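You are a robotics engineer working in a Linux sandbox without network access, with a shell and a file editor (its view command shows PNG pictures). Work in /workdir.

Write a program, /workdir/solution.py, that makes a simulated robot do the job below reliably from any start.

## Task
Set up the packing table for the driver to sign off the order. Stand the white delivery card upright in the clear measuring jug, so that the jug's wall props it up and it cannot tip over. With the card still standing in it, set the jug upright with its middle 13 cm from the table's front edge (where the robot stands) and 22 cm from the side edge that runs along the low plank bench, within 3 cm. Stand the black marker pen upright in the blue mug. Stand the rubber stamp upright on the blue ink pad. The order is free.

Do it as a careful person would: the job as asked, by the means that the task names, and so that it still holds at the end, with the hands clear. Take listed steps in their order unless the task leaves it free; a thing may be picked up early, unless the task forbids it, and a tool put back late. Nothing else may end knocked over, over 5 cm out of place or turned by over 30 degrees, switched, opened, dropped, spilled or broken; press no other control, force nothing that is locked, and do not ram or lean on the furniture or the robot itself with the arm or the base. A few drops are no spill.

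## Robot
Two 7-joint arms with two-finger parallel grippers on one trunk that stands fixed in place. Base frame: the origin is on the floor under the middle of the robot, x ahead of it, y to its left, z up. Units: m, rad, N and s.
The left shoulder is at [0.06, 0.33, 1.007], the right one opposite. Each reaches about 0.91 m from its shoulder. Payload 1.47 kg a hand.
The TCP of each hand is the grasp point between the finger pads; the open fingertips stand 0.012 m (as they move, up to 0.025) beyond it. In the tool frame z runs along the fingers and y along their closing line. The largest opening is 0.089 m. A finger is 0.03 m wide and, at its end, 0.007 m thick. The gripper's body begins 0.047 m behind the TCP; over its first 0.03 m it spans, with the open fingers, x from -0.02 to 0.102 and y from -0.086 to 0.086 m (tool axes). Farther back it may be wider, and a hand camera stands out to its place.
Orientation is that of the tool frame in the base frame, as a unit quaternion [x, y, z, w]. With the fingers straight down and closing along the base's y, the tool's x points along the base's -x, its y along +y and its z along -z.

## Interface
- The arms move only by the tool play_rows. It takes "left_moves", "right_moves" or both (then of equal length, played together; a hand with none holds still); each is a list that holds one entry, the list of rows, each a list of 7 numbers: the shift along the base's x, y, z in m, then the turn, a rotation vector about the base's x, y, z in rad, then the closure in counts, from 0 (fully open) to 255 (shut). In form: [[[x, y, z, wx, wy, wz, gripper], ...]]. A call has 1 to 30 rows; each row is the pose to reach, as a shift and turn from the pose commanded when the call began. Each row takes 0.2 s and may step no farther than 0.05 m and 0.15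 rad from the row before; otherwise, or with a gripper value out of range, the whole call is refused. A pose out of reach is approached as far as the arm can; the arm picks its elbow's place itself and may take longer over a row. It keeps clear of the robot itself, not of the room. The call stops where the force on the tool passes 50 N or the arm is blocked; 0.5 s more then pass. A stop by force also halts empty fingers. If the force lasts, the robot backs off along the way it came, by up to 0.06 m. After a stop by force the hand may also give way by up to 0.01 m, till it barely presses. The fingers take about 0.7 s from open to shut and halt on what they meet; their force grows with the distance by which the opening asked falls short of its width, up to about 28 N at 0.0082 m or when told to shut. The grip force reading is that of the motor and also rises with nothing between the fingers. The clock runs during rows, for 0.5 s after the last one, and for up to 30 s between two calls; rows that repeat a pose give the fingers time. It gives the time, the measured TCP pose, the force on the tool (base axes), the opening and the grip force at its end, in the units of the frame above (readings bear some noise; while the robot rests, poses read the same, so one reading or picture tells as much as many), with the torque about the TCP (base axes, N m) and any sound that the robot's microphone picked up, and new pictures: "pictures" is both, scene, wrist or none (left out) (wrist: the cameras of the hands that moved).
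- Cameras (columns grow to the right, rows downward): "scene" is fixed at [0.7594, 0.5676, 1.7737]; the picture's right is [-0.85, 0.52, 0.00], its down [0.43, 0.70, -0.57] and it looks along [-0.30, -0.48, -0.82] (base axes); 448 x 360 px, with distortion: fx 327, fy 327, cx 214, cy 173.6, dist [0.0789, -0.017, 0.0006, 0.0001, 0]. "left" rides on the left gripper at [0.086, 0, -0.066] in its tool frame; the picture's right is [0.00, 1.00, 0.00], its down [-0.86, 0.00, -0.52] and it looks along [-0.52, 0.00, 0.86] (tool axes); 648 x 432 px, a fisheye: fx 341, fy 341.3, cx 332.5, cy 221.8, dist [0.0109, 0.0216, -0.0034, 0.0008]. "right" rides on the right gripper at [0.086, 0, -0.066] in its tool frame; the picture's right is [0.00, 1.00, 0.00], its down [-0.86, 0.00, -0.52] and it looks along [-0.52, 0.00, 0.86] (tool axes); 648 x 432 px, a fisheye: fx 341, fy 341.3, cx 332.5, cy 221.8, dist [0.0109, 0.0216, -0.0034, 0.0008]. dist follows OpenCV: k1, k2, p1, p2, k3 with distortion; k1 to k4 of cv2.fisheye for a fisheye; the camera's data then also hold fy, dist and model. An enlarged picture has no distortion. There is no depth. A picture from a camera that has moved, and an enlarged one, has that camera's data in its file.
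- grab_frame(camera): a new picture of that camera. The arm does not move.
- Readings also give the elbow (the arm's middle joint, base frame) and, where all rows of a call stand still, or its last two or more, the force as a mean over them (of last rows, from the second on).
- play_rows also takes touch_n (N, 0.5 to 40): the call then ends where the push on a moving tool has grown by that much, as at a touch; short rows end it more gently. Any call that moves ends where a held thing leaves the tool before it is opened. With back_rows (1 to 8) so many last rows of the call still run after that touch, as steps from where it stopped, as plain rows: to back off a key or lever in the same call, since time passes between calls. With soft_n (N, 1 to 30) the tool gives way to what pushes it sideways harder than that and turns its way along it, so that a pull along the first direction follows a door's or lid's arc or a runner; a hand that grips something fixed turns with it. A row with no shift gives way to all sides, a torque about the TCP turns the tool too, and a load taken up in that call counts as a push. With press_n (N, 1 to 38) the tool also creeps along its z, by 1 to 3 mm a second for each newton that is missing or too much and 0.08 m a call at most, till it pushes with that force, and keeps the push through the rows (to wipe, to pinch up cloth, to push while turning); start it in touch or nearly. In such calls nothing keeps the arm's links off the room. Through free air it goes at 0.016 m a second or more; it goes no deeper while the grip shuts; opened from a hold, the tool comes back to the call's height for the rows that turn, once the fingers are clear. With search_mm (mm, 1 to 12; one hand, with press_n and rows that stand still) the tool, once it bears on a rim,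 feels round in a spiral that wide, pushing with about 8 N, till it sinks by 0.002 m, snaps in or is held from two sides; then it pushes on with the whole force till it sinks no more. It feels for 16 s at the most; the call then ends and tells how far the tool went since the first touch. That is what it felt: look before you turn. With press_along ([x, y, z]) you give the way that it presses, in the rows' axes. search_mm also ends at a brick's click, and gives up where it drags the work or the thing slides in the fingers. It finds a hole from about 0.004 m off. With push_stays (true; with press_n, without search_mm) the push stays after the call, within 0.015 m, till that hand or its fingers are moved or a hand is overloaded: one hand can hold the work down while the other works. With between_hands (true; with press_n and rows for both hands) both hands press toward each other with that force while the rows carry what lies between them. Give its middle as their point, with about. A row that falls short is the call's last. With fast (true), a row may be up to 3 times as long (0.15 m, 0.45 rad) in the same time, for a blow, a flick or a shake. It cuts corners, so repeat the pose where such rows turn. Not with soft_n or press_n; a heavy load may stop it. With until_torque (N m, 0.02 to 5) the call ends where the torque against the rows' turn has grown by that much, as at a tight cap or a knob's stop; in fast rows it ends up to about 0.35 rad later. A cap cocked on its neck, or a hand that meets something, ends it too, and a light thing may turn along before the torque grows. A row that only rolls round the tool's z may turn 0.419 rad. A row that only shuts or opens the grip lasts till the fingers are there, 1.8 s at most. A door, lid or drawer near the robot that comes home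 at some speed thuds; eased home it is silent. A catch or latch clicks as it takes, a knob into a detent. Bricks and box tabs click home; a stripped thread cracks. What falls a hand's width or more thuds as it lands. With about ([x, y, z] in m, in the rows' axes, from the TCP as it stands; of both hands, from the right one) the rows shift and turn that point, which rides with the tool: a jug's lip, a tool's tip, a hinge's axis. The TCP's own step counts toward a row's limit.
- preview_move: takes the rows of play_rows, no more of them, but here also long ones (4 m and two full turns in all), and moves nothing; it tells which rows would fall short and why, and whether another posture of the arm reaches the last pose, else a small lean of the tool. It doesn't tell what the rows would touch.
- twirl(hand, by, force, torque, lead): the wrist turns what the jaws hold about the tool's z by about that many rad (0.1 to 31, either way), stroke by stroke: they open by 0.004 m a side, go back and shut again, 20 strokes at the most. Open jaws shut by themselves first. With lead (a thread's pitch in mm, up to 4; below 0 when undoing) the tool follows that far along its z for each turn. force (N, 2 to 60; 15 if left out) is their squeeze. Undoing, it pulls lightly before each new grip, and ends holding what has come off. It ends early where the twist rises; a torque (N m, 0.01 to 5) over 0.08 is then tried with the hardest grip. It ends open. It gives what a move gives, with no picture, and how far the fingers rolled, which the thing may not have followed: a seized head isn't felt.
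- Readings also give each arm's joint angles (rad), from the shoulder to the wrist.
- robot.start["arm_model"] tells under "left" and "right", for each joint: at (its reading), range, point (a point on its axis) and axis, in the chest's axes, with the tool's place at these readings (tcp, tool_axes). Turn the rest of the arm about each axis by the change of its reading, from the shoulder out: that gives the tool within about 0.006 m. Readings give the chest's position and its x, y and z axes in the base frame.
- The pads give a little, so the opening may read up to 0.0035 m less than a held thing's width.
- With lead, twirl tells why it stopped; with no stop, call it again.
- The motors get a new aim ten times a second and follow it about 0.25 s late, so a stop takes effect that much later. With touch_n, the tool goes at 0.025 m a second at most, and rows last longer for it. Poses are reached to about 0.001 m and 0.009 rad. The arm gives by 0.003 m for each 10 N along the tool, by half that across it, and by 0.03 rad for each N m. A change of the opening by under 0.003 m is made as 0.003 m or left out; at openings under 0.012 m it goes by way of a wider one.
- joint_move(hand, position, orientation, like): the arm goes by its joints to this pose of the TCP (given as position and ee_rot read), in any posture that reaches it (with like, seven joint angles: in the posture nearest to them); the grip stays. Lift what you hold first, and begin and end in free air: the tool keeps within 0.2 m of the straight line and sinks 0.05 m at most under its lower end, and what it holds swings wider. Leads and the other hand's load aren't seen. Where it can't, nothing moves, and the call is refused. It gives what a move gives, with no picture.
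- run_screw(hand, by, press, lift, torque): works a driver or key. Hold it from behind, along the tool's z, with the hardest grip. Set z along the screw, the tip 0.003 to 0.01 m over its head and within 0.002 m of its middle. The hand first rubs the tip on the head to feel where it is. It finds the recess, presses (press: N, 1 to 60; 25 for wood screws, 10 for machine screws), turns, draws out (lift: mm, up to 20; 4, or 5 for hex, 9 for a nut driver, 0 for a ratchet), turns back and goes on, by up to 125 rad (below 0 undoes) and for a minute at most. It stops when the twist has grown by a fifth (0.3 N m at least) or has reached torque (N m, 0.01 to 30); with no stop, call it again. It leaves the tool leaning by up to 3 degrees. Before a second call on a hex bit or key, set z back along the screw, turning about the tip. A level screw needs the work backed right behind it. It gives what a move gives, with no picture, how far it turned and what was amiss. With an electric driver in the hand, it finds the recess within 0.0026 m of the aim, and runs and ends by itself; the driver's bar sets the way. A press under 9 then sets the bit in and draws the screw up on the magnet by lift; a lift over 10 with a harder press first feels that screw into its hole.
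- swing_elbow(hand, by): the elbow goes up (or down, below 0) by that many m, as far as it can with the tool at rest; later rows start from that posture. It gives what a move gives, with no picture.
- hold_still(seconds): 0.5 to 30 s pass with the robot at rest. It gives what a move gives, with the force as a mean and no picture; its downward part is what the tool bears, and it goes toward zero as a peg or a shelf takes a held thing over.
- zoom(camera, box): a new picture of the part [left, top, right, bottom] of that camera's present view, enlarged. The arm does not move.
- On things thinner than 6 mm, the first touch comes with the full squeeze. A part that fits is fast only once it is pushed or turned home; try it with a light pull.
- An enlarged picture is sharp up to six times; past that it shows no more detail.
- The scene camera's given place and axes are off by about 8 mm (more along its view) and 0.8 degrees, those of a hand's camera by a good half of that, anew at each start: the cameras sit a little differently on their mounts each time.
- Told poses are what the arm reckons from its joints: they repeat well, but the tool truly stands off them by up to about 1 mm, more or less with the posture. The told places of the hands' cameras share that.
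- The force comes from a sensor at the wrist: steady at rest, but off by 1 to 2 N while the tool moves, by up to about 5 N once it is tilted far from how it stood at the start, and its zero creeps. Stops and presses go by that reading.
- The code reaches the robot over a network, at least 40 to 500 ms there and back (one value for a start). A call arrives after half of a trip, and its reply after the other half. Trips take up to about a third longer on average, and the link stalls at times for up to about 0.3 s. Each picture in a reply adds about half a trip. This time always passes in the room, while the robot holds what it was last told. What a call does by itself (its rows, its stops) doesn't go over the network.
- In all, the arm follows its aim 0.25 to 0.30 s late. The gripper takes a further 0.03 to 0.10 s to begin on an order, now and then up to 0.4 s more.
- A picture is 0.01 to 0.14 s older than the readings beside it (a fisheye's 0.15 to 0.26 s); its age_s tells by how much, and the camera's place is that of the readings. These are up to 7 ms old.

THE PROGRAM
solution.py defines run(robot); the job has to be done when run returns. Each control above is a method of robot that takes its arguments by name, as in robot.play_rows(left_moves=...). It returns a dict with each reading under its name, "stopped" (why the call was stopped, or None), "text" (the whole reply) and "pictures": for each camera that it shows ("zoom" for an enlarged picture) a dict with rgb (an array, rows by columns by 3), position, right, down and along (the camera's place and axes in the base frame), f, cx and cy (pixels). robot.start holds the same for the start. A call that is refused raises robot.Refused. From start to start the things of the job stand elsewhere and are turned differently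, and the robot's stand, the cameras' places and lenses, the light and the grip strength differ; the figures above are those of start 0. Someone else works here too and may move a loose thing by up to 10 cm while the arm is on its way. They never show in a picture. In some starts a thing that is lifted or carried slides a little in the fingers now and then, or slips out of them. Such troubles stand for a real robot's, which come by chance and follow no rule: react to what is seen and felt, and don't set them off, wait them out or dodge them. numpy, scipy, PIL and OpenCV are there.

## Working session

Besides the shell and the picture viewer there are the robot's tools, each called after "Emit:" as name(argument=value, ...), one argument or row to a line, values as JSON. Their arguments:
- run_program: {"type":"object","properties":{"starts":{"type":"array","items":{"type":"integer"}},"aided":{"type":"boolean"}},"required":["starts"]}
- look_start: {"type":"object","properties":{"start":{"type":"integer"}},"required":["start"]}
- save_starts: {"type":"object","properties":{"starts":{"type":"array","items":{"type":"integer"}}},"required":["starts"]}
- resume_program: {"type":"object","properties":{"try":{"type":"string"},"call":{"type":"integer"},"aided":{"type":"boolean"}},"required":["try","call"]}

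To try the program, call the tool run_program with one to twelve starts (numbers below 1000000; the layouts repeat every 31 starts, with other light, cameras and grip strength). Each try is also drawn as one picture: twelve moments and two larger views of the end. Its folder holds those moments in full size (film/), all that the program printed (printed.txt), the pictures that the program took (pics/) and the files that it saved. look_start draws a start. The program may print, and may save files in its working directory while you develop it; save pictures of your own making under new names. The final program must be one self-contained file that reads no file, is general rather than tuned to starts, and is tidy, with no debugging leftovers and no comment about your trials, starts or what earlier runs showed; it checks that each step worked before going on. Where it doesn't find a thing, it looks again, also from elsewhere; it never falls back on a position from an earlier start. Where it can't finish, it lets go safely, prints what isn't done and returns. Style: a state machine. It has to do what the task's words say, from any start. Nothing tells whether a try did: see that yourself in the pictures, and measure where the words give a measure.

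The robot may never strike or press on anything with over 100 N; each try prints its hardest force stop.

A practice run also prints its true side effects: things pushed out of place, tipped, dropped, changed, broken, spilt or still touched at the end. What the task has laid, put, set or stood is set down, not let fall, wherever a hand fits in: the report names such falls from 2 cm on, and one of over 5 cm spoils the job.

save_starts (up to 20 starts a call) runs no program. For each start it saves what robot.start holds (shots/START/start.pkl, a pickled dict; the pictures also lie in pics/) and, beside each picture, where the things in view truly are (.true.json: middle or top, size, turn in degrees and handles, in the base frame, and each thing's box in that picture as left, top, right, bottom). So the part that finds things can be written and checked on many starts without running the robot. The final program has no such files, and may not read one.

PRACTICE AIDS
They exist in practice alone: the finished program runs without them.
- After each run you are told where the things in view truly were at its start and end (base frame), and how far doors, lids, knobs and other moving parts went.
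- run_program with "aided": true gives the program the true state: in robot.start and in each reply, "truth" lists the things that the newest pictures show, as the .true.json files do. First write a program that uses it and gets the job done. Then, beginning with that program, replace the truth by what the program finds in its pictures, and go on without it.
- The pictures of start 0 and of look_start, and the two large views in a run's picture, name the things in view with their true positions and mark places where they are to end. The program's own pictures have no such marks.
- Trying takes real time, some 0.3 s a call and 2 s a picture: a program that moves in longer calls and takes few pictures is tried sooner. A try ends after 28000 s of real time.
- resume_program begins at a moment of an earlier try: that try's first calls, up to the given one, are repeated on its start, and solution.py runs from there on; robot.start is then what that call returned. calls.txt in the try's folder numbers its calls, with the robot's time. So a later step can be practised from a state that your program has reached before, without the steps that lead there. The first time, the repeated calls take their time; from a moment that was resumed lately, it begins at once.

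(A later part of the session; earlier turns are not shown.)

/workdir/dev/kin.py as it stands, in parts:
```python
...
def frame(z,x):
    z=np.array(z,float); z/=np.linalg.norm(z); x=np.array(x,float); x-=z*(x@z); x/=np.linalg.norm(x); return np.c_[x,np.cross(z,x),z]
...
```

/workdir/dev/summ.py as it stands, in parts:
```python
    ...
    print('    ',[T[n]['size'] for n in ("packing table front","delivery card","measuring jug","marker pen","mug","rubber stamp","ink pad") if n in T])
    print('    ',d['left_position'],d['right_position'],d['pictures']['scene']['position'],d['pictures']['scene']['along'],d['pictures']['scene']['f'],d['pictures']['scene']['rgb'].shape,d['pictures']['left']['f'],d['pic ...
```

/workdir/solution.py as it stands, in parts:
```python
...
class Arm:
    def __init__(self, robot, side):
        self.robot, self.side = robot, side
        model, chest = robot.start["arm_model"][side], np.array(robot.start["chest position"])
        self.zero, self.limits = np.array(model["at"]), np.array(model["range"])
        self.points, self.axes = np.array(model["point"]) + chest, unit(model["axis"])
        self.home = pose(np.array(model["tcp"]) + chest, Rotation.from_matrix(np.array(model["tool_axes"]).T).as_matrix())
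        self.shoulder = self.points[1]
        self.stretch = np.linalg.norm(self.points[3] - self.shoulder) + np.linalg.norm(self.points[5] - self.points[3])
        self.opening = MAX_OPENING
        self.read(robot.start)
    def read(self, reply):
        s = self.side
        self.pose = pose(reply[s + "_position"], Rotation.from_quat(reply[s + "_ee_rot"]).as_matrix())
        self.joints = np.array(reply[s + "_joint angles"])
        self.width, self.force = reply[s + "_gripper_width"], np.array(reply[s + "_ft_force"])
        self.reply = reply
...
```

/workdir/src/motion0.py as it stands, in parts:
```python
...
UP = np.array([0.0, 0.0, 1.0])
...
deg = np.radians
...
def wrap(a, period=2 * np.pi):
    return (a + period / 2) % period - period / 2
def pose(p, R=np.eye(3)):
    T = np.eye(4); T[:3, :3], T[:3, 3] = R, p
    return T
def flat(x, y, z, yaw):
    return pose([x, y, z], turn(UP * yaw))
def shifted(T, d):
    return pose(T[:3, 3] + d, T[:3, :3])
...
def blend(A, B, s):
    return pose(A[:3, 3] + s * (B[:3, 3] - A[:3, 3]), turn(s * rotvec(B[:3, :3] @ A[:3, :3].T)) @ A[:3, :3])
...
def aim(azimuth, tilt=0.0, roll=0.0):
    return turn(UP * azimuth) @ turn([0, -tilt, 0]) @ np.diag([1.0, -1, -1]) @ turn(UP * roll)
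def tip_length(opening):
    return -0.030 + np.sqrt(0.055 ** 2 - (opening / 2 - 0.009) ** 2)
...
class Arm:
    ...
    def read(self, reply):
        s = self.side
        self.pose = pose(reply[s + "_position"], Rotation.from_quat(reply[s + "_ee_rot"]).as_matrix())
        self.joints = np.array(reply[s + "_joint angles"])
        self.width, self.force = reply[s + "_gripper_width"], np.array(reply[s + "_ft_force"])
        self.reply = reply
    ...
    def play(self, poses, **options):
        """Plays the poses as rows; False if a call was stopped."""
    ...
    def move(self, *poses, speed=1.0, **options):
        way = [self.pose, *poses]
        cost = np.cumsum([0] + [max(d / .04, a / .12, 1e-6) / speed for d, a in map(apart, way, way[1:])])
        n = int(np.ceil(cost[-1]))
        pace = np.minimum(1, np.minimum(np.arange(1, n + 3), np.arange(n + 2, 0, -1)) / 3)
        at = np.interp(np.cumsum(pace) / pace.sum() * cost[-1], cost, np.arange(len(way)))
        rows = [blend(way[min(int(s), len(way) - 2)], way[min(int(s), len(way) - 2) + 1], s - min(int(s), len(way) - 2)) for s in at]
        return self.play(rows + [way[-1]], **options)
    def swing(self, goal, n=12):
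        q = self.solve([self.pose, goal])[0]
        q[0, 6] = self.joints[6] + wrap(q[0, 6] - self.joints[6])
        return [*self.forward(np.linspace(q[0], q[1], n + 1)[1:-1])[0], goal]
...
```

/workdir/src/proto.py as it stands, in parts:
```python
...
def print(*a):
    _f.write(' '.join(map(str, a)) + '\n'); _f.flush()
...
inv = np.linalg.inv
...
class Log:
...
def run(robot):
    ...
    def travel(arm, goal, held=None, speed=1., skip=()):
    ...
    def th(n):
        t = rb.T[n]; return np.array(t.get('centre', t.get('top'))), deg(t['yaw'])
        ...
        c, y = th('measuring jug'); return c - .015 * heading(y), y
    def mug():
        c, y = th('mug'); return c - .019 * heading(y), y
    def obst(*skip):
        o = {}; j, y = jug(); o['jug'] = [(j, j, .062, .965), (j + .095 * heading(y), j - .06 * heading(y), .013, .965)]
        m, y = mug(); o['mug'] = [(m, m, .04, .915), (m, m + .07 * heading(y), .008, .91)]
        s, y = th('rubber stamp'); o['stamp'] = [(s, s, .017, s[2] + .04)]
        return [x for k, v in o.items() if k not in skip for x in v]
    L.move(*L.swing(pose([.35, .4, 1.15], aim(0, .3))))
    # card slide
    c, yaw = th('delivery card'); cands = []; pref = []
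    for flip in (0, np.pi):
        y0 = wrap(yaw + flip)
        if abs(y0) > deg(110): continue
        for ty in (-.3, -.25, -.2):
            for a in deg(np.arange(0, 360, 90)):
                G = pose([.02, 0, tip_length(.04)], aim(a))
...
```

```bash
cd /workdir; for s in 0 2 3 5 6; do echo "== $s"; sed -n '3,18p' runs/006_start$s/log.txt | grep -v travel | sed -e 's/ q \[[^]]*\]//' -e 's/stopped in//' | cut -c1-130 | head -13; done
```

```text
== 0
   best 3 of 12 room [0.923 0.899 0.878 0.859 0.842 0.803] gap 0.01854143610595646 [[0.1, 0.3, 0.0, 2.0, -0.0, 0.8, 2.1], [0.1, 0.
3 12.8 r [0.4715, -0.1473, 1.1566] w 0.0405 0.1 F [-0.4, 0.3, 0.0]  []
4 18.6 r [0.5799, -0.277, 0.9047] w 0.0405 0.0 F [-0.1, 0.1, 0.4]  []
5 20.2 r [0.5788, -0.2761, 0.8581] w 0.0405 0.0 F [0.0, 0.2, 0.3]  []
6 22.1 r [0.5797, -0.2765, 0.8466] w 0.0405 0.0 F [0.0, 0.1, 0.4]  row 6 (right hand): TOUCH; the commanded pose now l ["stopped i
touch z 0.8227628613316049
7 23.7 r [0.5805, -0.2763, 0.8461] w 0.04 0.7 F [-1.4, 0.2, 7.9]  []
      * delivery card [0.562, -0.269, 0.821] -21.0 0 [0.82, 0.822]
8 26.5 r [0.4933, -0.299, 0.8458] w 0.0405 1.3 F [3.1, 1.1, 7.9]  []
      * delivery card [0.491, -0.295, 0.821] -3.0 0 [0.82, 0.822]
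9 28.3 r [0.4886, -0.3003, 0.9396] w 0.04 0.0 F [0.1, 0.0, -0.1]  []
      * delivery card [0.489, -0.296, 0.821] -3.0 0 [0.82, 0.822]
10 33.8 r [0.3637, -0.3096, 0.8791] w 0.04 0.1 F [-0.2, -0.3, 0.2]  []
== 2
   best 4 of 24 room [0.945 0.932 0.921 0.908 0.894 0.879] gap 0.06326917152083202 [[0.2, 0.4, 0.0, 1.9, 0.0, 0.8, 2.0], [0.2, 0.2
3 13.0 r [0.5246, -0.1592, 1.0574] w 0.0403 0.1 F [-0.2, -0.2, -0.1]  []
4 17.9 r [0.591, -0.2444, 0.9057] w 0.0403 0.0 F [0.0, 0.1, -0.1]  []
5 19.5 r [0.5912, -0.2443, 0.8575] w 0.0403 0.1 F [0.0, 0.0, -0.2]  []
6 21.4 r [0.5918, -0.2442, 0.8464] w 0.0403 0.1 F [0.0, -0.2, 0.4]  row 6 (right hand): TOUCH; the commanded pose now l ["stopped 
touch z 0.822542061866425
7 23.5 r [0.5931, -0.2444, 0.8457] w 0.0403 0.1 F [-0.3, 0.3, 7.1]  []
8 30.2 r [0.5576, -0.2521, 0.8457] w 0.0399 1.1 F [2.4, -0.3, 7.8]  []
      * delivery card [0.569, -0.224, 0.821] -82.0 0 [0.82, 0.822]
9 33.0 r [0.5403, -0.2504, 0.8457] w 0.0399 0.6 F [1.5, -0.6, 8.1]  []
      * delivery card [0.543, -0.221, 0.821] -62.0 0 [0.82, 0.822]
10 34.9 r [0.536, -0.2508, 0.9402] w 0.0395 0.0 F [0.0, -0.1, -0.3]  []
      * delivery card [0.539, -0.221, 0.821] -62.0 0 [0.82, 0.822]
== 3
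   best 0 of 24 room [1.047 1.024 1.003 0.981 0.958 0.934] gap 0.08515294188153504 [[-0.0, 0.6, 0.0, 1.6, -0.0, 0.9, 1.5], [0.1, 0
3 12.8 r [0.5722, -0.2281, 1.0891] w 0.0403 0.0 F [0.4, 0.4, 0.3]  []
4 17.2 r [0.6563, -0.3506, 0.9054] w 0.0403 0.0 F [-0.1, 0.1, 0.3]  []
5 18.8 r [0.6563, -0.3491, 0.8568] w 0.0403 0.1 F [0.1, 0.3, 0.2]  []
      * delivery card [0.693, -0.267, 0.821] -87.0 0 [0.82, 0.822]
6 20.7 r [0.6565, -0.3498, 0.8441] w 0.0403 0.1 F [-0.2, -0.1, 0.8]  row 7 (right hand): TOUCH; the commanded pose now l ["stopped
touch z 0.8202420618664249
7 22.9 r [0.6582, -0.35, 0.8441] w 0.0403 0.2 F [-0.5, 1.2, 7.0]  []
8 29.5 r [0.6033, -0.3088, 0.8444] w 0.0403 0.7 F [5.0, -1.5, 8.5]  []
      * delivery card [0.694, -0.249, 0.821] -102.0 0 [0.82, 0.822]
9 31.3 r [0.589, -0.2995, 0.8443] w 0.0403 0.5 F [4.2, -0.8, 8.1]  []
10 33.1 r [0.5852, -0.2981, 0.938] w 0.04 0.0 F [0.2, 0.3, 0.4]  []
11 36.3 r [0.5387, -0.2583, 0.8352] w 0.04 0.1 F [-1.1, 0.3, 3.5]  row 12 (right hand): the force on the tool passed its limit at 
== 5
   best 0 of 12 room [0.884 0.872 0.86  0.848 0.837 0.802] gap 0.06811733445483194 [[0.1, 0.2, 0.0, 2.1, -0.0, 0.8, -0.7], [0.1, 0
3 13.7 r [0.5512, -0.2918, 0.905] w 0.04 0.0 F [0.1, -0.2, 0.2]  []
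4 15.7 r [0.5508, -0.2913, 0.8582] w 0.04 0.2 F [-0.1, -0.3, 0.3]  []
5 17.9 r [0.5505, -0.2914, 0.8464] w 0.04 0.1 F [-0.3, -0.5, 0.9]  row 6 (right hand): TOUCH; the commanded pose now l ["stopped i
touch z 0.8225112256587701
6 19.9 r [0.5513, -0.2915, 0.8462] w 0.0403 1.2 F [-3.1, -0.2, 6.5]  []
7 24.9 r [0.4933, -0.2993, 0.8459] w 0.0403 0.6 F [3.0, 0.5, 7.7]  []
      * delivery card [0.484, -0.305, 0.821] -158.0 0 [0.82, 0.822]
8 27.1 r [0.4892, -0.3005, 0.941] w 0.04 0.1 F [-0.2, 0.1, 0.0]  []
      * delivery card [0.483, -0.305, 0.821] -159.0 0 [0.82, 0.822]
9 33.3 r [0.3788, -0.4178, 0.9074] w 0.04 0.2 F [-0.1, 0.6, 0.0]  []
10 36.3 r [0.3854, -0.3514, 0.8975] w 0.04 0.1 F [-0.1, 0.3, -0.2]  []
11 41.3 r [0.4189, -0.3173, 0.8207] w 0.04 0.0 F [0.0, 0.4, -0.3]  ['heard: thud']
== 6
   best 0 of 12 room [1.082 1.048 1.016 0.987 0.96  0.935] gap 0.05439335506719034 [[0.1, 0.6, 0.0, 1.6, -0.0, 1.0, -0.5], [0.1, 0
3 13.3 r [0.6704, -0.266, 0.9047] w 0.0403 0.1 F [0.2, -0.2, -0.1]  []
4 14.9 r [0.6706, -0.2658, 0.8581] w 0.0403 0.0 F [0.4, 0.0, -0.2]  []
5 16.6 r [0.6705, -0.2661, 0.8464] w 0.0403 0.6 F [0.4, -0.1, 0.5]  row 6 (right hand): TOUCH; the commanded pose now l ["stopped 
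touch z 0.822542061866425
6 18.2 r [0.6713, -0.2662, 0.8464] w 0.0407 0.6 F [-2.3, -1.0, 7.7]  []
7 22.0 r [0.5926, -0.2986, 0.8462] w 0.0407 0.8 F [3.3, 0.8, 7.2]  []
      * delivery card [0.582, -0.299, 0.821] 14.0 0 [0.82, 0.822]
8 23.8 r [0.5895, -0.2995, 0.9412] w 0.0403 0.1 F [0.4, 0.2, -0.2]  []
      * delivery card [0.58, -0.3, 0.821] 14.0 0 [0.82, 0.822]
9 29.6 r [0.4853, -0.4074, 0.917] w 0.0403 0.1 F [-0.4, -1.7, -0.9]  []
10 33.2 r [0.467, -0.2911, 0.822] w 0.0403 0.0 F [-2.6, -1.5, 2.1]  []
11 36.1 r [0.5146, -0.3035, 0.8214] w 0.0403 0.0 F [-2.6, -1.8, 2.2]  []
```

```bash
cd /workdir
python3 - <<'E'
s=open('src/proto.py').read()
head=s[:s.index("    L.move(*L.swing(pose([.35")]
open('src/protohead.py','w').write(head)
open('src/test1.py','w').write('''
    def card():
        c, y = th('delivery card'); return c, y
    def test(name, w, a, off, N, dy, rot, tilt=0., speed=.5):
        c, y = card(); R.opening = w
        if abs(wrap(y + a)) > np.pi / 2: a += np.pi
        rot = deg(rot) * (-1 if wrap(y + a) > 0 else 1)
        G = pose([off, 0, tip_length(w) * np.cos(tilt) + .015 * np.sin(tilt)], aim(a, tilt)); C = flat(c[0], c[1], .822, y); P = C @ G
        if tilt: P = shifted(P, -(P[:3, 2] * tip_length(w) - P[:3, 0] * .015) * [1, 1, 0])
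        if R.pose[2, 3] > .95: travel(R, shifted(P, UP * .05))
        R.move(shifted(P, UP * .01)); R.move(shifted(P, -UP * .01), speed=.2, touch_n=2)
        R.play([R.pose] * 6, press_n=N, press_along=[0, 0, -1]); tq = R.reply['right_ft_torque']; f = R.force
        c, y = card(); C = flat(c[0], c[1], .822, y); G = inv(C) @ R.pose
        d = np.array([.6 - c[0], dy * (-1 if c[1] > -.3 else 1), 0]) * (dy > 0)
        C1 = flat(*(c + d)[:2], .822, y + rot)
        R.move(*[blend(C, C1, s) @ G for s in (.25, .5, .75, 1)], speed=speed, press_n=N, press_along=[0, 0, -1]); f2 = R.force; tq2 = R.reply['right_ft_torque']
        c1, y1 = card(); R.move(shifted(R.pose, UP * .02))
        print('TEST', name, 'w', w, 'N', N, 'want', d[:2], round(np.degrees(rot)), 'got', (c1 - c)[:2], round(np.degrees(wrap(y1 - y))), 'F', f, tq, f2, tq2)
    h = np.pi / 2
    test('long', .089, h, 0, 8, 0, 40)
    test('long', .089, h, 0, 20, 0, 40)
    test('long', .089, h, 0, 3, 0, 40)
    test('long', .089, h, 0, 12, .08, 45)
    test('long', .089, h, 0, 12, .08, 0)
    test('long fast', .089, h, 0, 12, .08, 45, speed=1)
    test('long slow', .089, h, 0, 12, .08, 45, speed=.2)
    test('long tilt', .089, h, 0, 12, 0, 40, tilt=.35)
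    test('long tilt', .089, h, 0, 12, .08, 45, tilt=.35)
    test('shut', 0., h, 0, 8, .08, 0)
    test('across', .05, 0, 0, 15, .08, 0)
    test('across', .05, 0, 0, 15, .08, 30)
    test('across end', .05, 0, .04, 15, 0, 30)
    test('long', .07, h, 0, 15, .08, 45)
''')
E
cat src/motion0.py src/protohead.py src/test1.py > solution.py
```

```text
(no output)
```

Emit:
run_program(
  starts=[4],
  aided=true,
)

```text
start 4: the program ran to its end; ended at 180 s after 73 calls; force stops 0; side effects: none; picture: runs/007_start4/film.png
truly, at the start (base frame, m): delivery card middle [0.588, -0.277, 0.821], turned 120.0 degrees; measuring jug middle [0.609, 0.02, 0.892], turned -90.0 degrees; packing table front top [0.585, 0.2, 0.82], turned -90.0 degrees; marker pen middle [0.483, 0.194, 0.829], turned 114.0 degrees; mug middle [0.604, 0.197, 0.867], turned -140.0 degrees; rubber stamp middle [0.489, 0.374, 0.859], turned -91.0 degrees; ink pad top [0.59, 0.404, 0.834], turned -34.0 degrees
truly, at the end (base frame, m): delivery card middle [0.594, -0.243, 0.821], turned 89.0 degrees; measuring jug middle [0.609, 0.02, 0.892], turned -90.0 degrees; packing table front top [0.585, 0.2, 0.82], turned -90.0 degrees; marker pen middle [0.483, 0.194, 0.829], turned 114.0 degrees; mug middle [0.604, 0.197, 0.867], turned -140.0 degrees; rubber stamp middle [0.489, 0.374, 0.859], turned -91.0 degrees; ink pad top [0.59, 0.404, 0.834], turned -34.0 degrees; green stapler cover middle [0.756, -0.182, 0.833], turned to 4.5 degrees (shut 4.0, open 125.0); green stapler magazine middle [0.765, -0.2, 0.834], turned to 14.0 degrees (shut 14.0, open 0.0); green stapler middle [0.774, -0.203, 0.834], turned -136.0 degrees; paper label middle [0.732,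 -0.052, 0.82], its own corners [[0.72, -0.085, 0.82], [0.75, -0.081, 0.82], [0.744, -0.02, 0.82], [0.714, -0.023, 0.82]], 100% lying open; staple drawer middle [0.662, -0.02, 0.725], slid to 0.0 (shut 0.0, open 0.3); black stapler middle [0.828, -0.084, 0.834], turned -49.0 degrees; black stapler magazine middle [0.838, -0.08, 0.834], turned to 14.0 degrees (shut 14.0, open 0.0); labelled bun bag middle [0.838, -0.422, 0.856], turned -120.0 degrees; black stapler cover middle [0.85, -0.062, 0.833], turned to 4.5 degrees (shut 4.0, open 125.0)
truly, parts that move: green stapler cover turns from 4 (shut) to 125 (open) degrees: 4.5 at the start, 4.5 to 4.5 on the way, 4.5 at the end; green stapler magazine turns from 14 (shut) to 0 (open) degrees: 14 at the start, 14 to 14 on the way, 14 at the end; staple drawer slides from 0 (shut) to 300 (open) mm: 0 at the start, 0 to 0 on the way, 0 at the end; black stapler magazine turns from 14 (shut) to 0 (open) degrees: 14 at the start, 14 to 14 on the way, 14 at the end; black stapler cover turns from 4 (shut) to 125 (open) degrees: 4.5 at the start, 4.5 to 4.5 on the way, 4.5 at the end
```

```bash
cd /workdir; grep TEST $(ls -d runs/* | tail -1)/log.txt; echo; sed -n '19,45p' runs/006_start0/log.txt | grep -v -e travel -e best | sed -e 's/ q \[[^]]*\]//' -e 's/stopped in//' | cut -c1-110 | head -20
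```

```text
TEST long w 0.089 N 8 want [0. 0.] -40 got [0.    0.001] -28 F [-3.1 -1.2  8.4] [-0.09, 0.09, 0.0] [ 0.6 -1.1  7.7] [-0.06, 0.07, 0.15]
TEST long w 0.089 N 20 want [0. 0.] -40 got [0.001 0.002] -7 F [-6.2 -0.6 19.1] [-0.04, 0.19, 0.02] [ 0.6 -3.4 19.3] [-0.08, 0.18, 0.26]
TEST long w 0.089 N 3 want [0. 0.] 40 got [-0.001 -0.001] 17 F [-1.1 -0.4  3.4] [0.05, 0.04, 0.02] [0.7 0.  2.5] [0.02, 0.04, -0.04]
TEST long w 0.089 N 12 want [ 0.012 -0.08 ] -45 got [ 0.019 -0.068] -38 F [-3.2 -1.1 11.1] [0.0, 0.1, 0.04] [-1.   4.3 10.6] [0.31, -0.08, 0.11]
TEST long w 0.089 N 12 want [-0.005  0.08 ] 0 got [-0.004  0.067] -2 F [-2.5 -0.2 11.6] [-0.05, 0.19, -0.02] [ 0.4 -4.5 10.9] [-0.36, 0.26, 0.09]
TEST long fast w 0.089 N 12 want [ 0.   -0.08] 45 got [-0.007 -0.071] 33 F [-3.  -0.7 12.5] [-0.12, 0.26, 0.01] [ 0.7  4.1 12.3] [0.46, 0.28, -0.12]
TEST long slow w 0.089 N 12 want [0.008 0.08 ] -45 got [0.006 0.076] -43 F [-3.4  0.  12.4] [-0.04, 0.19, 0.0] [ 0.2 -4.6 13. ] [-0.32, 0.32, 0.14]
TEST long tilt w 0.089 N 12 want [0. 0.] 40 got [-0.002  0.001] 15 F [-2.8 -1.3 11.6] [-0.11, 0.22, 0.02] [ 2.4 -0.1 10.8] [0.04, 0.13, -0.16]
TEST long tilt w 0.089 N 12 want [ 0.007 -0.08 ] 45 got [-0.002 -0.071] 30 F [-2.8 -1.5 12.1] [-0.06, 0.23, 0.04] [ 1.5  5.  11.1] [0.36, 0.23, -0.15]
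TEST shut w 0.0 N 8 want [0.011 0.08 ] 0 got [0.012 0.074] 1 F [-1.7 -0.3  7.6] [-0.01, 0.07, 0.01] [-0.7 -3.2  7.7] [-0.06, 0.13, 0.01]
TEST across w 0.05 N 15 want [-0.001 -0.08 ] 0 got [ 0.004 -0.066] -1 F [-5.  -0.5 15.2] [0.03, 0.33, 0.0] [ 0.8  5.5 12.7] [0.13, -0.07, 0.06]
TEST across w 0.05 N 15 want [-0.005  0.08 ] 30 got [0.002 0.017] 7 F [-4.8 -0.4 15.3] [0.01, 0.42, 0.02] [ 0.3 -0.6  1.3] [-0.01, 0.1, 0.02]
TEST across end w 0.05 N 15 want [-0.  0.] 30 got [0.005 0.   ] 19 F [-4.5 -0.7 15.7] [-0.07, 0.42, 0.01] [ 3.9  1.2 15.4] [0.35, -0.19, -0.1]
TEST long w 0.07 N 15 want [-0.006  0.08 ] -45 got [-0.008  0.069] -34 F [-4.1 -1.4 14.6] [0.14, 0.29, 0.0] [ 2.3 -6.  15.1] [-0.47, 0.23, 0.19]

12 40.6 r [0.3838, -0.2531, 0.8219] w 0.04 0.1 F [-0.3, -0.4, 0.6]  []
      * delivery card [0.541, -0.329, 0.821] -3.0 0 [0.82, 0.822]
13 43.5 r [0.4219, -0.2782, 0.821] w 0.0396 0.0 F [-1.4, -0.7, 1.8]  row 8 (right hand): TOUCH; the commanded 
14 45.0 r [0.4215, -0.2779, 0.821] w 0.0 22.9 F [-1.5, 0.4, 0.4]  []
15 47.0 r [0.4617, -0.2783, 0.8616] w 0.0 22.2 F [0.0, -0.4, 0.5]  []
16 53.8 r [0.5388, -0.2374, 1.0852] w 0.0 22.6 F [-0.2, -0.5, 0.5]  []
17 60.5 r [0.5713, -0.1176, 1.1611] w 0.0 23.9 F [0.1, -0.2, 0.3]  []
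18 62.7 r [0.5715, -0.096, 1.1131] w 0.0 22.5 F [0.0, 0.1, 0.4]  []
19 65.5 r [0.564, -0.0989, 0.9729] w 0.0 22.6 F [0.2, 0.0, 0.3]  []
20 68.3 r [0.5646, -0.0997, 0.9421] w 0.0 23.0 F [0.1, -0.2, 0.3]  []
foot [ 0.571 -0.11   0.814]
21 70.2 r [0.5552, -0.1056, 0.9438] w 0.0 22.2 F [0.3, -0.2, 2.8]  []
      * measuring jug [0.575, -0.12, 0.893] -89.0 1 [0.819, 0.968]
22 71.4 r [0.5552, -0.1057, 0.9427] w 0.014 0.0 F [0.2, -0.3, 1.6]  []
      * measuring jug [0.571, -0.121, 0.896] -89.0 4 [0.818, 0.973]
23 74.0 r [0.5397, -0.0853, 1.0463] w 0.014 0.1 F [0.1, -0.2, 0.1]  []
      * measuring jug [0.573, -0.12, 0.892] -90.0 0 [0.82, 0.965]
24 80.1 r [0.5723, -0.2382, 1.0543] w 0.0499 0.0 F [0.3, 0.2, 0.8]  []
25 81.3 r [0.5731, -0.2374, 1.0135] w 0.0499 0.1 F [0.2, -0.1, 0.5]  []
26 85.3 r [0.5733, -0.198, 0.9457] w 0.0499 0.1 F [0.1, -0.2, 0.4]  []
```

```bash
cd /workdir
f(){ grep -v -e travel | sed -e 's/ q \[[^]]*\]//' -e 's/stopped in//' -e 's/\["row.*//' | cut -c1-120; }
echo == 2; grep -n -i -e limit -e thud -e short -e blocked runs/006_start[2356]/log.txt | f | cut -c10-; echo == 4; grep -A14 -m1 'of 36\|of 72' runs/006_start4/log.txt | f;  echo == 6; tail -14 runs/006_start6/log.txt | f | head -8
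```

```text
== 2
start2/log.txt:18:11 40.1 r [0.5827, -0.1655, 0.8839] w 0.0395 0.7 F [1.0, -2.8, 3.0]  row 23 (right hand): the
start2/log.txt:20:12 43.7 r [0.5576, -0.1625, 0.8579] w 0.0395 0.1 F [-0.1, 0.0, 0.9]  row 15 (right hand): TOU
start3/log.txt:17:11 36.3 r [0.5387, -0.2583, 0.8352] w 0.04 0.1 F [-1.1, 0.3, 3.5]  row 12 (right hand): the f
start5/log.txt:17:11 41.3 r [0.4189, -0.3173, 0.8207] w 0.04 0.0 F [0.0, 0.4, -0.3]  ['heard: thud']
start5/log.txt:26:17 64.5 r [0.5763, -0.0218, 0.9732] w 0.0 0.0 F [0.0, 0.2, 1.4]  row 10 (right hand): the for
start6/log.txt:25:15 50.1 r [0.6916, -0.1627, 1.0957] w 0.0 21.1 F [-0.4, -0.7, -0.7]  row 16 (right hand): the
== 4
   best 0 of 36 room [1.021 0.847 1.127 1.078] gap 0.07500000000000007 [[-0.1, -0.1, 0.0, 2.1, -0.0, 1.1, -1.7], [-0.1, 
32 113.9 l [0.4881, 0.3746, 0.9861] w 0.0602 0.1 F [-0.3, 0.1, 0.0]  []
33 116.8 l [0.4895, 0.3748, 0.8856] w 0.0602 0.0 F [0.0, 0.0, -0.3]  []
34 118.7 l [0.4899, 0.374, 0.8859] w 0.0314 25.8 F [-0.2, -0.3, -0.1]  []
      * rubber stamp [0.49, 0.374, 0.859] -91.0 1 [0.82, 0.898]
35 124.1 l [0.5896, 0.4046, 0.9143] w 0.0307 25.6 F [0.2, -0.3, -0.6]  []
      * rubber stamp [0.588, 0.403, 0.889] -38.0 8 [0.848, 0.931]
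36 126.5 l [0.5899, 0.4042, 0.8996] w 0.0307 25.7 F [-0.3, -0.3, 1.0]  row 7 (left hand): TOUCH; the commanded pose now 
      * rubber stamp [0.588, 0.403, 0.874] -38.0 8 [0.834, 0.915]
37 128.3 l [0.59, 0.4042, 0.8996] w 0.0602 0.0 F [-0.1, -0.4, 0.0]  []
      * rubber stamp [0.585, 0.398, 0.873] -38.0 0 [0.834, 0.912]
38 130.8 l [0.5899, 0.4039, 1.0195] w 0.0602 0.0 F [0.1, -0.2, -0.4]  []
   best 8 of 14 room [0.584 0.55  1.048 0.878] gap 0.03587092361824525 [[-0.1, -0.3, 0.0, 2.6, 1.0, 0.9, -1.9], [-0.0, 0
== 6
38 111.2 l [0.5993, 0.0606, 0.9497] w 0.0452 0.0 F [0.3, 0.2, 0.4]  []
39 113.2 l [0.5993, 0.0605, 0.8707] w 0.0452 0.1 F [-0.7, -0.9, 1.6]  []
40 114.2 l [0.5999, 0.0607, 0.87] w 0.0452 0.0 F [0.1, -0.1, 0.4]  row 3 (left hand): TOUCH; the commanded pose now li [
41 115.6 l [0.5995, 0.0605, 0.8706] w 0.0 22.4 F [0.0, -0.1, 0.6]  []
42 117.0 l [0.5995, 0.0609, 0.8905] w 0.0 22.5 F [0.2, 0.0, 0.3]  []
43 123.9 l [0.66, 0.111, 1.0467] w 0.0 22.3 F [0.4, -0.7, 0.4]  []
44 129.1 l [0.6862, 0.1524, 1.0652] w 0.0 22.3 F [0.4, -1.0, 0.2]  []
45 131.5 l [0.6857, 0.1527, 0.9703] w 0.0 22.9 F [0.5, -0.7, 0.3]  []
```

```bash
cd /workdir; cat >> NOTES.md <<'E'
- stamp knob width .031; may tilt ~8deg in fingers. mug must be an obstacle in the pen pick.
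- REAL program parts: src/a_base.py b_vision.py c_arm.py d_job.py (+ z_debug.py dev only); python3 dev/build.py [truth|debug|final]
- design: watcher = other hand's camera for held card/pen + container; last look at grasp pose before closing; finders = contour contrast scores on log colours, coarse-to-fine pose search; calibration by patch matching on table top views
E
cat > src/a_base.py <<'E'
"""Sets up the packing table: card into the jug, jug to its place, stamp onto the ink pad, pen into the mug.

A state machine (Job) drives two arms (Arm). It keeps a model of the table and of the things on it (Room), which it
fills and checks by fitting each thing's outline to the pictures of the hand cameras (View, fit). Poses are 4 x 4
matrices in the base frame; lengths are in metres and angles in radians.
"""
from enum import Enum, auto
from itertools import combinations, product

import cv2
import numpy as np
from numpy import pi, radians
from numpy.linalg import inv, norm
from scipy.optimize import least_squares
from scipy.spatial.transform import Rotation

# The table's frame has its origin on top, at the corner by the bench (to the robot's right): x runs back from the
# front edge and y along it.
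TABLE_HEIGHT = 0.82                  # nominal; measured with the cameras and by touch
JUG_PLACE = np.array([0.13, 0.22])
WORK_AREA = (0.0, 0.15), (0.32, 1.3)   # where loose things are searched for
STOCK_LINE, STOCK_HEIGHT = 0.26, 0.05  # behind this line lie staplers and bagged buns

# A thing's frame lies in the middle of the card and of the pen (x to its cap), on the ink (y to the lid), and under
# the middle of the stamp, the jug and the mug (x to the handle).
CARD_LENGTH, CARD_WIDTH, CARD_THICKNESS = 0.127, 0.076, 0.002
JUG_HEIGHT, JUG_RIM, JUG_BASE, JUG_FLOOR, JUG_SPOUT = 0.145, 0.059, 0.049, 0.005, 0.073
JUG_HANDLE = np.array([0.093, 0.0, 0.125])
PEN_LENGTH, PEN_RADIUS = 0.135, 0.009
MUG_HEIGHT, MUG_RADIUS, MUG_FLOOR = 0.095, 0.039, 0.008
STAMP_BLOCK, KNOB_HEIGHT, KNOB_RADIUS = (0.062, 0.032, 0.022), 0.062, 0.016
PAD_LENGTH, PAD_WIDTH, PAD_HEIGHT = 0.096, 0.058, 0.014

OPEN = 0.089
CAMERA_PLACE, CAMERA_PITCH = np.array([0.086, 0.0, -0.066]), radians(31.2)
UP = np.array([0.0, 0.0, 1.0])


class Setback(Exception):
    """A step did not go as planned."""


# ---------------------------------------------------------------------------------------------------- geometry

def unit(v):
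    v = np.asarray(v, float)
    return v / np.maximum(norm(v, axis=-1, keepdims=True), 1e-9)


def heading(angle):
    return np.stack([np.cos(angle), np.sin(angle), 0.0 * angle], -1)


def bearing(v):
    return np.arctan2(v[1], v[0])


def wrap(angle, period=2 * pi):
    return (angle + period / 2) % period - period / 2


def turn(vector):
    return Rotation.from_rotvec(vector).as_matrix()


def turn_between(a, b):
    return Rotation.from_matrix(b[:3, :3] @ a[:3, :3].T).as_rotvec()


def pose(place=(0, 0, 0), axes=np.eye(3)):
    result = np.eye(4)
    result[:3, :3], result[:3, 3] = axes, place
    return result


def planar(x, y, angle):
    """Poses shifted in the x-y plane and turned about z; takes numbers or arrays."""
    x, y, angle = np.broadcast_arrays(x, y, angle)
    result = np.tile(np.eye(4), x.shape + (1, 1))
    result[..., :3, 0], result[..., :3, 1] = heading(angle), heading(angle + pi / 2)
    result[..., 0, 3], result[..., 1, 3] = x, y
    return result


def shifted(a, shift):
    return pose(a[:3, 3] + shift, a[:3, :3])


def backed(a, distance):
    """A tool pose drawn back along its fingers."""
    return shifted(a, -distance * a[:3, 2])


def pivoted(a, point, vector):
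    return pose(point, turn(vector)) @ pose(-point) @ a


def blend(a, b, share):
    return pose(a[:3, 3] + share * (b[:3, 3] - a[:3, 3]), turn(share * turn_between(a, b)) @ a[:3, :3])


def line(a, b, count):
    return [blend(a, b, share) for share in np.linspace(0, 1, count)]


def apart(a, b):
    return norm(a[:3, 3] - b[:3, 3]), norm(turn_between(a, b))


def placed(poses, points):
    """Points given in the frame of one pose or of many, in the frame that the poses are given in."""
    origin = poses[:3, 3] if poses.ndim == 2 else poses[..., None, :3, 3]
    return np.asarray(points, poses.dtype) @ np.swapaxes(poses[..., :3, :3], -1, -2) + origin


def aim(azimuth, tilt=0.0, roll=0.0):
    """Tool axes with the fingers tilted from straight down toward the azimuth; unrolled, the camera is on top."""
    return turn(UP * azimuth) @ turn([0, -tilt, 0]) @ np.diag([1.0, -1.0, -1.0]) @ turn(UP * roll)


def lattice(low, high, step=0.02):
    """Points that fill a box, its corners included."""
    ticks = [np.linspace(a, b, int(np.ceil((b - a) / step - 1e-6)) + 1) for a, b in zip(low, high)]
    return np.stack(np.meshgrid(*ticks), -1).reshape(-1, len(ticks))


def ring(radius, height, count=16):
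    return radius * heading(np.arange(count) * 2 * pi / count) + height * UP


def tip_length(opening):
    """How far the fingertips stand beyond the TCP; the fingers swing on a parallel linkage."""
    return np.sqrt(0.055 ** 2 - (opening / 2 - 0.009) ** 2) - 0.030


def finger_points(opening):
    """The blade and the linkage of the finger on the tool's +y side."""
    y, z = opening / 2, tip_length(opening)
    blade = lattice([-0.015, y, z - 0.036], [0.015, y + 0.009, z])
    linkage = np.vstack([lattice([-0.017, y + 0.022, z - 0.042], [0.017, y + 0.022, z - 0.042]),
                         lattice([-0.02, y + 0.04, z - 0.085], [0.02, y + 0.04, z - 0.058])])
    return blade, linkage


def hand_points(opening):
    """The hand in the tool frame: its two blades, and all the rest of it with camera and wrist."""
    blade, linkage = finger_points(opening)
    rest = [linkage, linkage * [1, -1, 1], lattice([-0.02, -0.04, -0.047], [0.02, 0.04, -0.047]),
            lattice([-0.04, -0.055, -0.27], [0.04, 0.055, -0.09], 0.045),
            lattice([0.055, -0.025, -0.1], [0.103, 0.025, -0.047], 0.027)]
    return np.vstack([blade, blade * [1, -1, 1]]), np.vstack(rest)

E
cat > src/c_arm.py <<'E'

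# -------------------------------------------------------------------------------------------------------- arms

class Arm:
    """One arm: its kinematics, its moves and its camera."""

    def __init__(self, robot, side):
        self.robot, self.side = robot, side
        model, chest = robot.start["arm_model"][side], np.array(robot.start["chest position"])
        self.zero, self.limits = np.array(model["at"]), np.array(model["range"])
        self.points, self.axes = np.array(model["point"]) + chest, unit(model["axis"])
        self.tool = pose(model["tcp"] + chest, Rotation.from_matrix(np.transpose(model["tool_axes"])).as_matrix())
        self.shoulder = self.points[1]
        self.stretch = norm(self.points[3] - self.shoulder) + norm(self.points[5] - self.points[3])
        self.mount = np.eye(4)       # the camera's true pose in its told frame
        self.opening = OPEN          # as commanded
        self.load = None             # the name of what the hand holds
        self.hold = None             # the load's pose in the tool frame
        self.origin = None           # the tool pose at which the load was taken
        self.read(robot.start)

    def read(self, reply):
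        self.pose = pose(reply[self.side + "_position"], Rotation.from_quat(reply[self.side + "_ee_rot"]).as_matrix())
        self.width = reply[self.side + "_gripper_width"]

    def forward(self, joints):
        """Tool poses, joint places and joint axes for rows of joint angles."""
        chain = np.tile(np.eye(4), (len(joints), 1, 1))
        places, axes = np.zeros((2, len(joints), 7, 3))
        for i in range(7):
            places[:, i] = chain[:, :3, :3] @ self.points[i] + chain[:, :3, 3]
            axes[:, i] = chain[:, :3, :3] @ self.axes[i]
            chain[:, :3, :3] = chain[:, :3, :3] @ turn(np.outer(joints[:, i] - self.zero[i], self.axes[i]))
            chain[:, :3, 3] = places[:, i] - chain[:, :3, :3] @ self.points[i]
        return chain @ self.tool, places, axes

    def solve(self, poses):
        """Elbow-up joint angles for an array of poses, and the slack (rad) that is left to the joints at each."""
        shape, goals = np.shape(poses)[:-2], np.reshape(poses, (-1, 4, 4))
        wrist = goals[:, :3, 3] - 0.25 * goals[:, :3, 2] - self.shoulder
        joints = np.tile([0, 0.4, 0, 1.6, 0, 1.2, 0], (len(goals), 1))
        joints[:, 0] = bearing(wrist.T) * self.axes[0, 2]
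        free = [0, 1, 3, 4, 5]
        for _ in range(22):
            tool, places, axes = self.forward(joints)
            miss = np.hstack([goals[:, :3, 3] - tool[:, :3, 3], 0.2 * (goals[:, :3, 2] - tool[:, :3, 2])])
            slopes = np.dstack([np.cross(axes, tool[:, None, :3, 3] - places),
                                0.2 * np.cross(axes, tool[:, None, :3, 2])])[:, free]
            step = np.linalg.solve(slopes @ slopes.swapaxes(1, 2) + 2e-4 * np.eye(5), slopes @ miss[..., None])[..., 0]
            joints[:, free] += step / np.maximum(1, np.abs(step).max(1, keepdims=True) / 0.3)
            joints[:, 5] = np.maximum(joints[:, 5], 0.05)
        tool, places, axes = self.forward(joints)
        has, wants = tool[:, :3, 0], goals[:, :3, 0]
        joints[:, 6] = np.arctan2((np.cross(has, wants) * axes[:, 6]).sum(1), (has * wants).sum(1))
        slack = np.min([(joints - self.limits[:, 0]).min(1), (self.limits[:, 1] - joints).min(1), joints[:, 5],
                        15 * (self.stretch - norm(places[:, 5] - self.shoulder, axis=1))], axis=0)
        slack[norm(miss, axis=1) > 0.002] = -1
        return joints.reshape(*shape, 7), slack.reshape(shape)

    def slack(self, ways):
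        """The least slack along each way (a series of poses); below zero where the wrist would have to flip."""
        joints, slack = self.solve(ways)
        flips = (np.abs(np.diff(joints, axis=1)) > 2.5).any((1, 2))
        return np.where(flips, -1, slack.min(1))

    def play(self, poses, **options):
        """Runs the poses as rows. Returns whether the robot stopped them early."""
        poses, closure = list(poses), 255 * (1 - self.opening / OPEN)
        while poses:
            rows = []
            while poses and len(rows) < 30 and (not rows or norm(rows[-1][3:6]) < 2.6):
                goal = poses.pop(0)
                rows.append([*(goal[:3, 3] - self.pose[:3, 3]), *turn_between(self.pose, goal), closure])
            reply = self.robot.play_rows(**{self.side + "_moves": [np.array(rows).tolist()]}, **options)
            self.read(reply)
            if self.load and self.width < 0.4 * GRIP_WIDTHS[self.load][0]:
                name, self.load = self.load, None
                raise Setback(f"the {name} slipped out of the fingers")
            if reply["stopped"]:
                return True
        return False

    def glide(self, *poses, speed=1.0, settle=2, **options):
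        """Goes through the poses, easing in and out. Returns whether the robot stopped early."""
        way = [self.pose, *poses]
        lengths = [max(shift / 0.042, angle / 0.13, 1e-6) / speed for shift, angle in map(apart, way, way[1:])]
        count = int(np.ceil(sum(lengths))) + 2
        pace = np.minimum(3, np.minimum(np.arange(count) + 1, count - np.arange(count)))
        marks = np.interp(np.cumsum(pace) / pace.sum() * sum(lengths), np.cumsum([0] + lengths), range(len(way)))
        legs = np.minimum(marks.astype(int), len(way) - 2)
        rows = [blend(way[leg], way[leg + 1], mark - leg) for leg, mark in zip(legs, marks)]
        return self.play(rows + [way[-1]] * settle, **options)

    def move(self, *poses, **options):
        """Goes through the poses and makes sure that the hand has arrived."""
        stopped = self.glide(*poses, **options)
        shift, angle = apart(self.pose, poses[-1])
        if shift > 0.006 or angle > 0.05:
            raise Setback(f"the {self.side} hand " + ("met something" if stopped else "fell short"))

    def lower(self, depth, force=2.0):
        """Goes slowly down until the hand feels a touch. Returns whether it did."""
        return self.glide(shifted(self.pose, -UP * depth), speed=0.07, settle=0, touch_n=force)

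    def grip(self, opening):
        self.opening = opening
        self.play([self.pose] * 2)

    def view(self, target=None, radius=None):
        """A picture from the hand's camera: the whole of it, or the part within a radius of a target, enlarged."""
        if target is None:
            return View(self.robot.grab_frame(camera=self.side)["pictures"][self.side], self)
        whole = self.robot.start["pictures"][self.side]
        eye = self.pose @ pose(CAMERA_PLACE, turn([0, -CAMERA_PITCH, 0]) @ turn(UP * pi / 2))
        seen = placed(inv(eye), target)
        middle, half = pixels(whole, seen), whole["f"] * np.arctan(radius / norm(seen))
        box = np.clip([middle - half, middle + half], 0, whole["rgb"].shape[1::-1])
        return View(self.robot.zoom(camera=self.side, box=box.round().astype(int).ravel().tolist())["pictures"]["zoom"],
                    self)

E
cat > src/b_vision.py <<'E'

# ---------------------------------------------------------------------------------------------------- pictures

def pixels(lens, seen):
    """Where points given in a camera's frame fall in its picture."""
    x, y, z = seen[..., 0], seen[..., 1], seen[..., 2]
    if lens.get("model") == "fisheye":
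        radius = np.hypot(x, y) + 1e-9
        angle = np.arctan2(radius, z)
        square, (k1, k2, k3, k4) = angle * angle, map(float, lens["dist"])
        scale = angle * (1 + square * (k1 + square * (k2 + square * (k3 + square * k4)))) / radius
    else:
        scale = 1 / np.maximum(z, 1e-3)
    return np.stack([lens["cx"] + lens["f"] * x * scale, lens["cy"] + lens.get("fy", lens["f"]) * y * scale], -1)


class View:
    def __init__(self, picture, arm):
        self.lens, self.arm = picture, arm
        self.told = pose(picture["position"], np.column_stack([picture[key] for key in ("right", "down", "along")]))

E
cat > src/d_job.py <<'E'

# -------------------------------------------------------------------------------------------------------- room

# The solid parts of each thing as upright prisms: the two ends of a line in its frame, a radius and a height.
PRISMS = {
    "card": [((-0.035, 0), (0.035, 0), 0.044, 0.001)],
    "jug": [((0, 0), (0, 0), JUG_RIM, JUG_HEIGHT), ((JUG_RIM + 0.012, 0), (0.091, 0), 0.012, JUG_HEIGHT - 0.006)],
    "pen": [((-0.06, 0), (0.06, 0), 0.011, 0.011)],
    "mug": [((0, 0), (0, 0), MUG_RADIUS, MUG_HEIGHT), ((MUG_RADIUS + 0.008, 0), (0.07, 0), 0.008, MUG_HEIGHT - 0.005)],
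    "stamp": [((0, 0), (0, 0), KNOB_RADIUS, KNOB_HEIGHT + KNOB_RADIUS), ((-0.02, 0), (0.02, 0), 0.019, STAMP_BLOCK[2])],
    "pad": [((-0.025, 0), (0.025, 0), 0.04, 0.002), ((-0.025, 0.072), (0.025, 0.072), 0.04, 0.002)],
}
# Points on the things that get carried, and the least and greatest opening at which the fingers hold them.
BODIES = {
    "card": lattice([-CARD_LENGTH / 2, -CARD_WIDTH / 2, 0], [CARD_LENGTH / 2, CARD_WIDTH / 2, 0], 0.026),
    "jug": np.vstack([ring(JUG_BASE, 0), ring(JUG_RIM, JUG_HEIGHT / 2), ring(JUG_RIM, JUG_HEIGHT), [[0.1, 0, 0.04]]]),
    "pen": lattice([-PEN_LENGTH / 2, -0.007, -0.007], [PEN_LENGTH / 2, 0.007, 0.007], 0.025),
    "stamp": lattice([-0.031, -0.016, 0], [0.031, 0.016, STAMP_BLOCK[2]]),
}
GRIP_WIDTHS = {"card": (0.001, 0.005), "jug": (0.014, 0.028), "pen": (0.012, 0.024), "stamp": (0.024, 0.036)}


class Room:
    """Where the table and the things on it were last seen."""

    def __init__(self):
        self.table = None
        self.things = {}

    def on_table(self, x, y, angle=0.0, height=0.0):
        return shifted(self.table @ planar(x, y, angle), UP * height)

    def spot(self, place):
        """A place in the table's frame."""
        return placed(inv(self.table), place)

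    def table_gap(self, points):
        """The least distance of each set of points from the table, the stock on it and the crates on the bench."""
        x, y, z = np.moveaxis(placed(inv(self.table), points), -1, 0)
        top = np.maximum(-x, z)
        stock = np.maximum(STOCK_LINE - x, z - STOCK_HEIGHT)
        crates = np.maximum(np.maximum(-x, y), z - 0.12)
        return np.minimum(top, np.minimum(stock, crates)).min(-1)

    def things_gap(self, points, skip=(), hollow=None):
        """The least distance of each set of points from the things; the hollow one counts by its wall alone."""
        gap = np.ones(points.shape[:-2])
        for name, where in self.things.items():
            if name in skip:
                continue
            upright = where[2, 2] > 0.9
            local = placed(inv(where), points) if upright else points - where[:3, 3]
            for index, (start, end, radius, height) in enumerate(PRISMS[name] if upright else []):
                span, offset = np.subtract(end, start), local[..., :2] - start
                along = np.clip(offset @ span / (span @ span + 1e-9), 0, 1)
                beside = norm(offset - along[..., None] * span, axis=-1) - radius
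                if name == hollow and index == 0:
                    beside = np.abs(beside + 0.002) - 0.002
                gap = np.minimum(gap, np.maximum(beside, local[..., 2] - height).min(-1))
            if not upright:
                body = placed(where, BODIES[name][::3]) - where[:3, 3]
                gap = np.minimum(gap, norm(local[..., None, :] - body, axis=-1).min((-1, -2)) - 0.015)
        return gap

    def hand_gap(self, poses, opening, skip=(), hollow=None):
        """The clearance of the hand along each way; only its blades may come down to the table."""
        blades, rest = (placed(np.asarray(poses), part) for part in hand_points(opening))
        gap = self.things_gap(np.concatenate([blades, rest], -2), skip, hollow)
        return np.minimum(gap, self.table_gap(rest)).min(-1)


def best_plan(slack, gap, cost, least_gap=0.004):
    """The index of the plan with the most slack and clearance for its cost; None if no plan will do."""
    merit = np.minimum(slack, 0.5) + 25 * np.minimum(gap, 0.025) - np.asarray(cost)
    merit[(slack < 0.1) | (gap < least_gap)] = -np.inf
    return int(merit.argmax()) if np.isfinite(merit).any() else None


def leaning(vessel, foot_offset, azimuth, lean, floor, length, spin=0.0):
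    """The pose of a card or pen with its -x end on a vessel's floor, leaning toward the azimuth."""
    axes = turn(UP * azimuth) @ turn([0, lean - pi / 2, 0]) @ turn([spin, 0, 0])
    return pose(vessel[:3, 3] + foot_offset * heading(azimuth) + floor * UP + axes[:, 0] * length / 2, axes)


# --------------------------------------------------------------------------------------------------------- job

class State(Enum):
    SURVEY = auto()
    CHOOSE = auto()
    SLIDE_CARD = auto()
    PICK_CARD = auto()
    STAND_CARD = auto()
    PICK_JUG = auto()
    SET_JUG = auto()
    PICK_STAMP = auto()
    SET_STAMP = auto()
    PICK_PEN = auto()
    STAND_PEN = auto()
    RECOVER = auto()
    INSPECT = auto()
    FINISH = auto()


# The four parts of the job in the order of work: the state that begins each, and what it asks for.
TASKS = {
    "card": (State.SLIDE_CARD, "the delivery card standing in the jug"),
    "jug": (State.PICK_JUG, "the jug at its place"),
    "stamp": (State.PICK_STAMP, "the stamp standing on the ink pad"),
    "pen": (State.PICK_PEN, "the marker pen standing in the mug"),
}
ATTEMPTS = 6


class Job:
    """The state machine. Each state is a method that returns the next state or raises a Setback."""

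    def __init__(self, robot):
        self.robot = robot
        self.left, self.right = Arm(robot, "left"), Arm(robot, "right")
        self.room = Room()
        self.task, self.arm = None, self.right
        self.done, self.attempts = set(), dict.fromkeys(TASKS, 0)
        self.strokes = 0

    def run(self):
        state = State.SURVEY
        while state:
            try:
                state = getattr(self, state.name.lower())()
            except (Setback, self.robot.Refused) as trouble:
                print(f"{state.name}: {trouble}")
                state = State.FINISH if state in (State.SURVEY, State.RECOVER) else State.RECOVER

    # ---- getting about

    def other(self, arm):
        return self.left if arm is self.right else self.right

    def neighbour_gap(self, arm, points):
        """The least distance of each set of points from the other hand and what it holds."""
        other = self.other(arm)
        spine = lattice([0.02, 0, -0.3], [0.02, 0, 0.1 if other.load else 0], 0.05)
        return norm(points[..., None, :] - placed(other.pose, spine), axis=-1).min((-1, -2)) - 0.08

    def travel(self, arm, goal, level=False):
        """Takes the hand to the goal, no higher than it takes to keep it and its load clear of everything.

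        A level way keeps the load upright; any other follows the joints.
        """
        lifts = np.array(list(product([0, 0.025, 0.06, 0.12, 0.19], [0, 0.025, 0.06, 0.12])))
        ends = np.array([[shifted(arm.pose, UP * a), shifted(goal, UP * b)] for a, b in lifts])
        if level:
            ways = np.array([line(a, b, 14) for a, b in ends])
        else:
            joints = arm.solve(ends)[0]
            ways = np.array([arm.forward(np.linspace(a, b, 14))[0] for a, b in joints])
            ways[:, 0], ways[:, -1] = ends[:, 0], ends[:, 1]
        hand = placed(ways, np.vstack(hand_points(arm.opening)))
        gap = np.min([self.room.things_gap(hand, [arm.load]), self.room.table_gap(hand),
                      self.neighbour_gap(arm, hand[..., ::4, :])], axis=(0, 2))
        if arm.load:
            load = placed(ways @ arm.hold, BODIES[arm.load])
            gap = np.minimum(gap, self.room.things_gap(load, [arm.load]).min(1))
            gap = np.minimum(gap, self.room.table_gap(load).min(1) + 0.015)
        index = best_plan(arm.slack(ways[:, 1:]) + 0.08, gap - 0.005, 1.5 * lifts.sum(1), least_gap=0.0)
        if index is None:
            raise Setback(f"no clear way for the {arm.side} hand")
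        arm.move(*ways[index], goal, speed=0.6 if arm.load else 1.0)

    def park(self, arm):
        side = np.sign(arm.shoulder[1])
        goal = pose(arm.shoulder + [0.27, 0.1 * side, 0.14], aim(0.3 * side, 0.4))
        if norm(arm.pose[:3, 3] - goal[:3, 3]) > 0.02:
            self.travel(arm, goal)

    def work_with(self, arm):
        self.arm = arm
        self.park(self.other(arm))

    def nearest_arm(self, *names):
        return min(self.left, self.right,
                   key=lambda arm: max(norm(self.room.things[name][:3, 3] - arm.shoulder) for name in names))

    # ---- looking

    def face(self, arm, target, distance, azimuths, slants, cost=0.0):
        """Points the hand's camera at a target, toward one of the azimuths and slanted from straight down."""
        options = list(product(azimuths, slants, [distance, distance + 0.05]))
        poses = []
        for azimuth, slant, length in options:
            axes = aim(azimuth, CAMERA_PITCH + slant - radians(8))
            poses.append([pose(target - length * aim(azimuth, slant)[:, 2] - axes @ CAMERA_PLACE, axes)])
        poses = np.array(poses)
        hand = placed(poses[:, 0], np.vstack(hand_points(arm.opening)))
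        gap = np.min([self.room.things_gap(hand), self.room.table_gap(hand), self.neighbour_gap(arm, hand)], axis=0)
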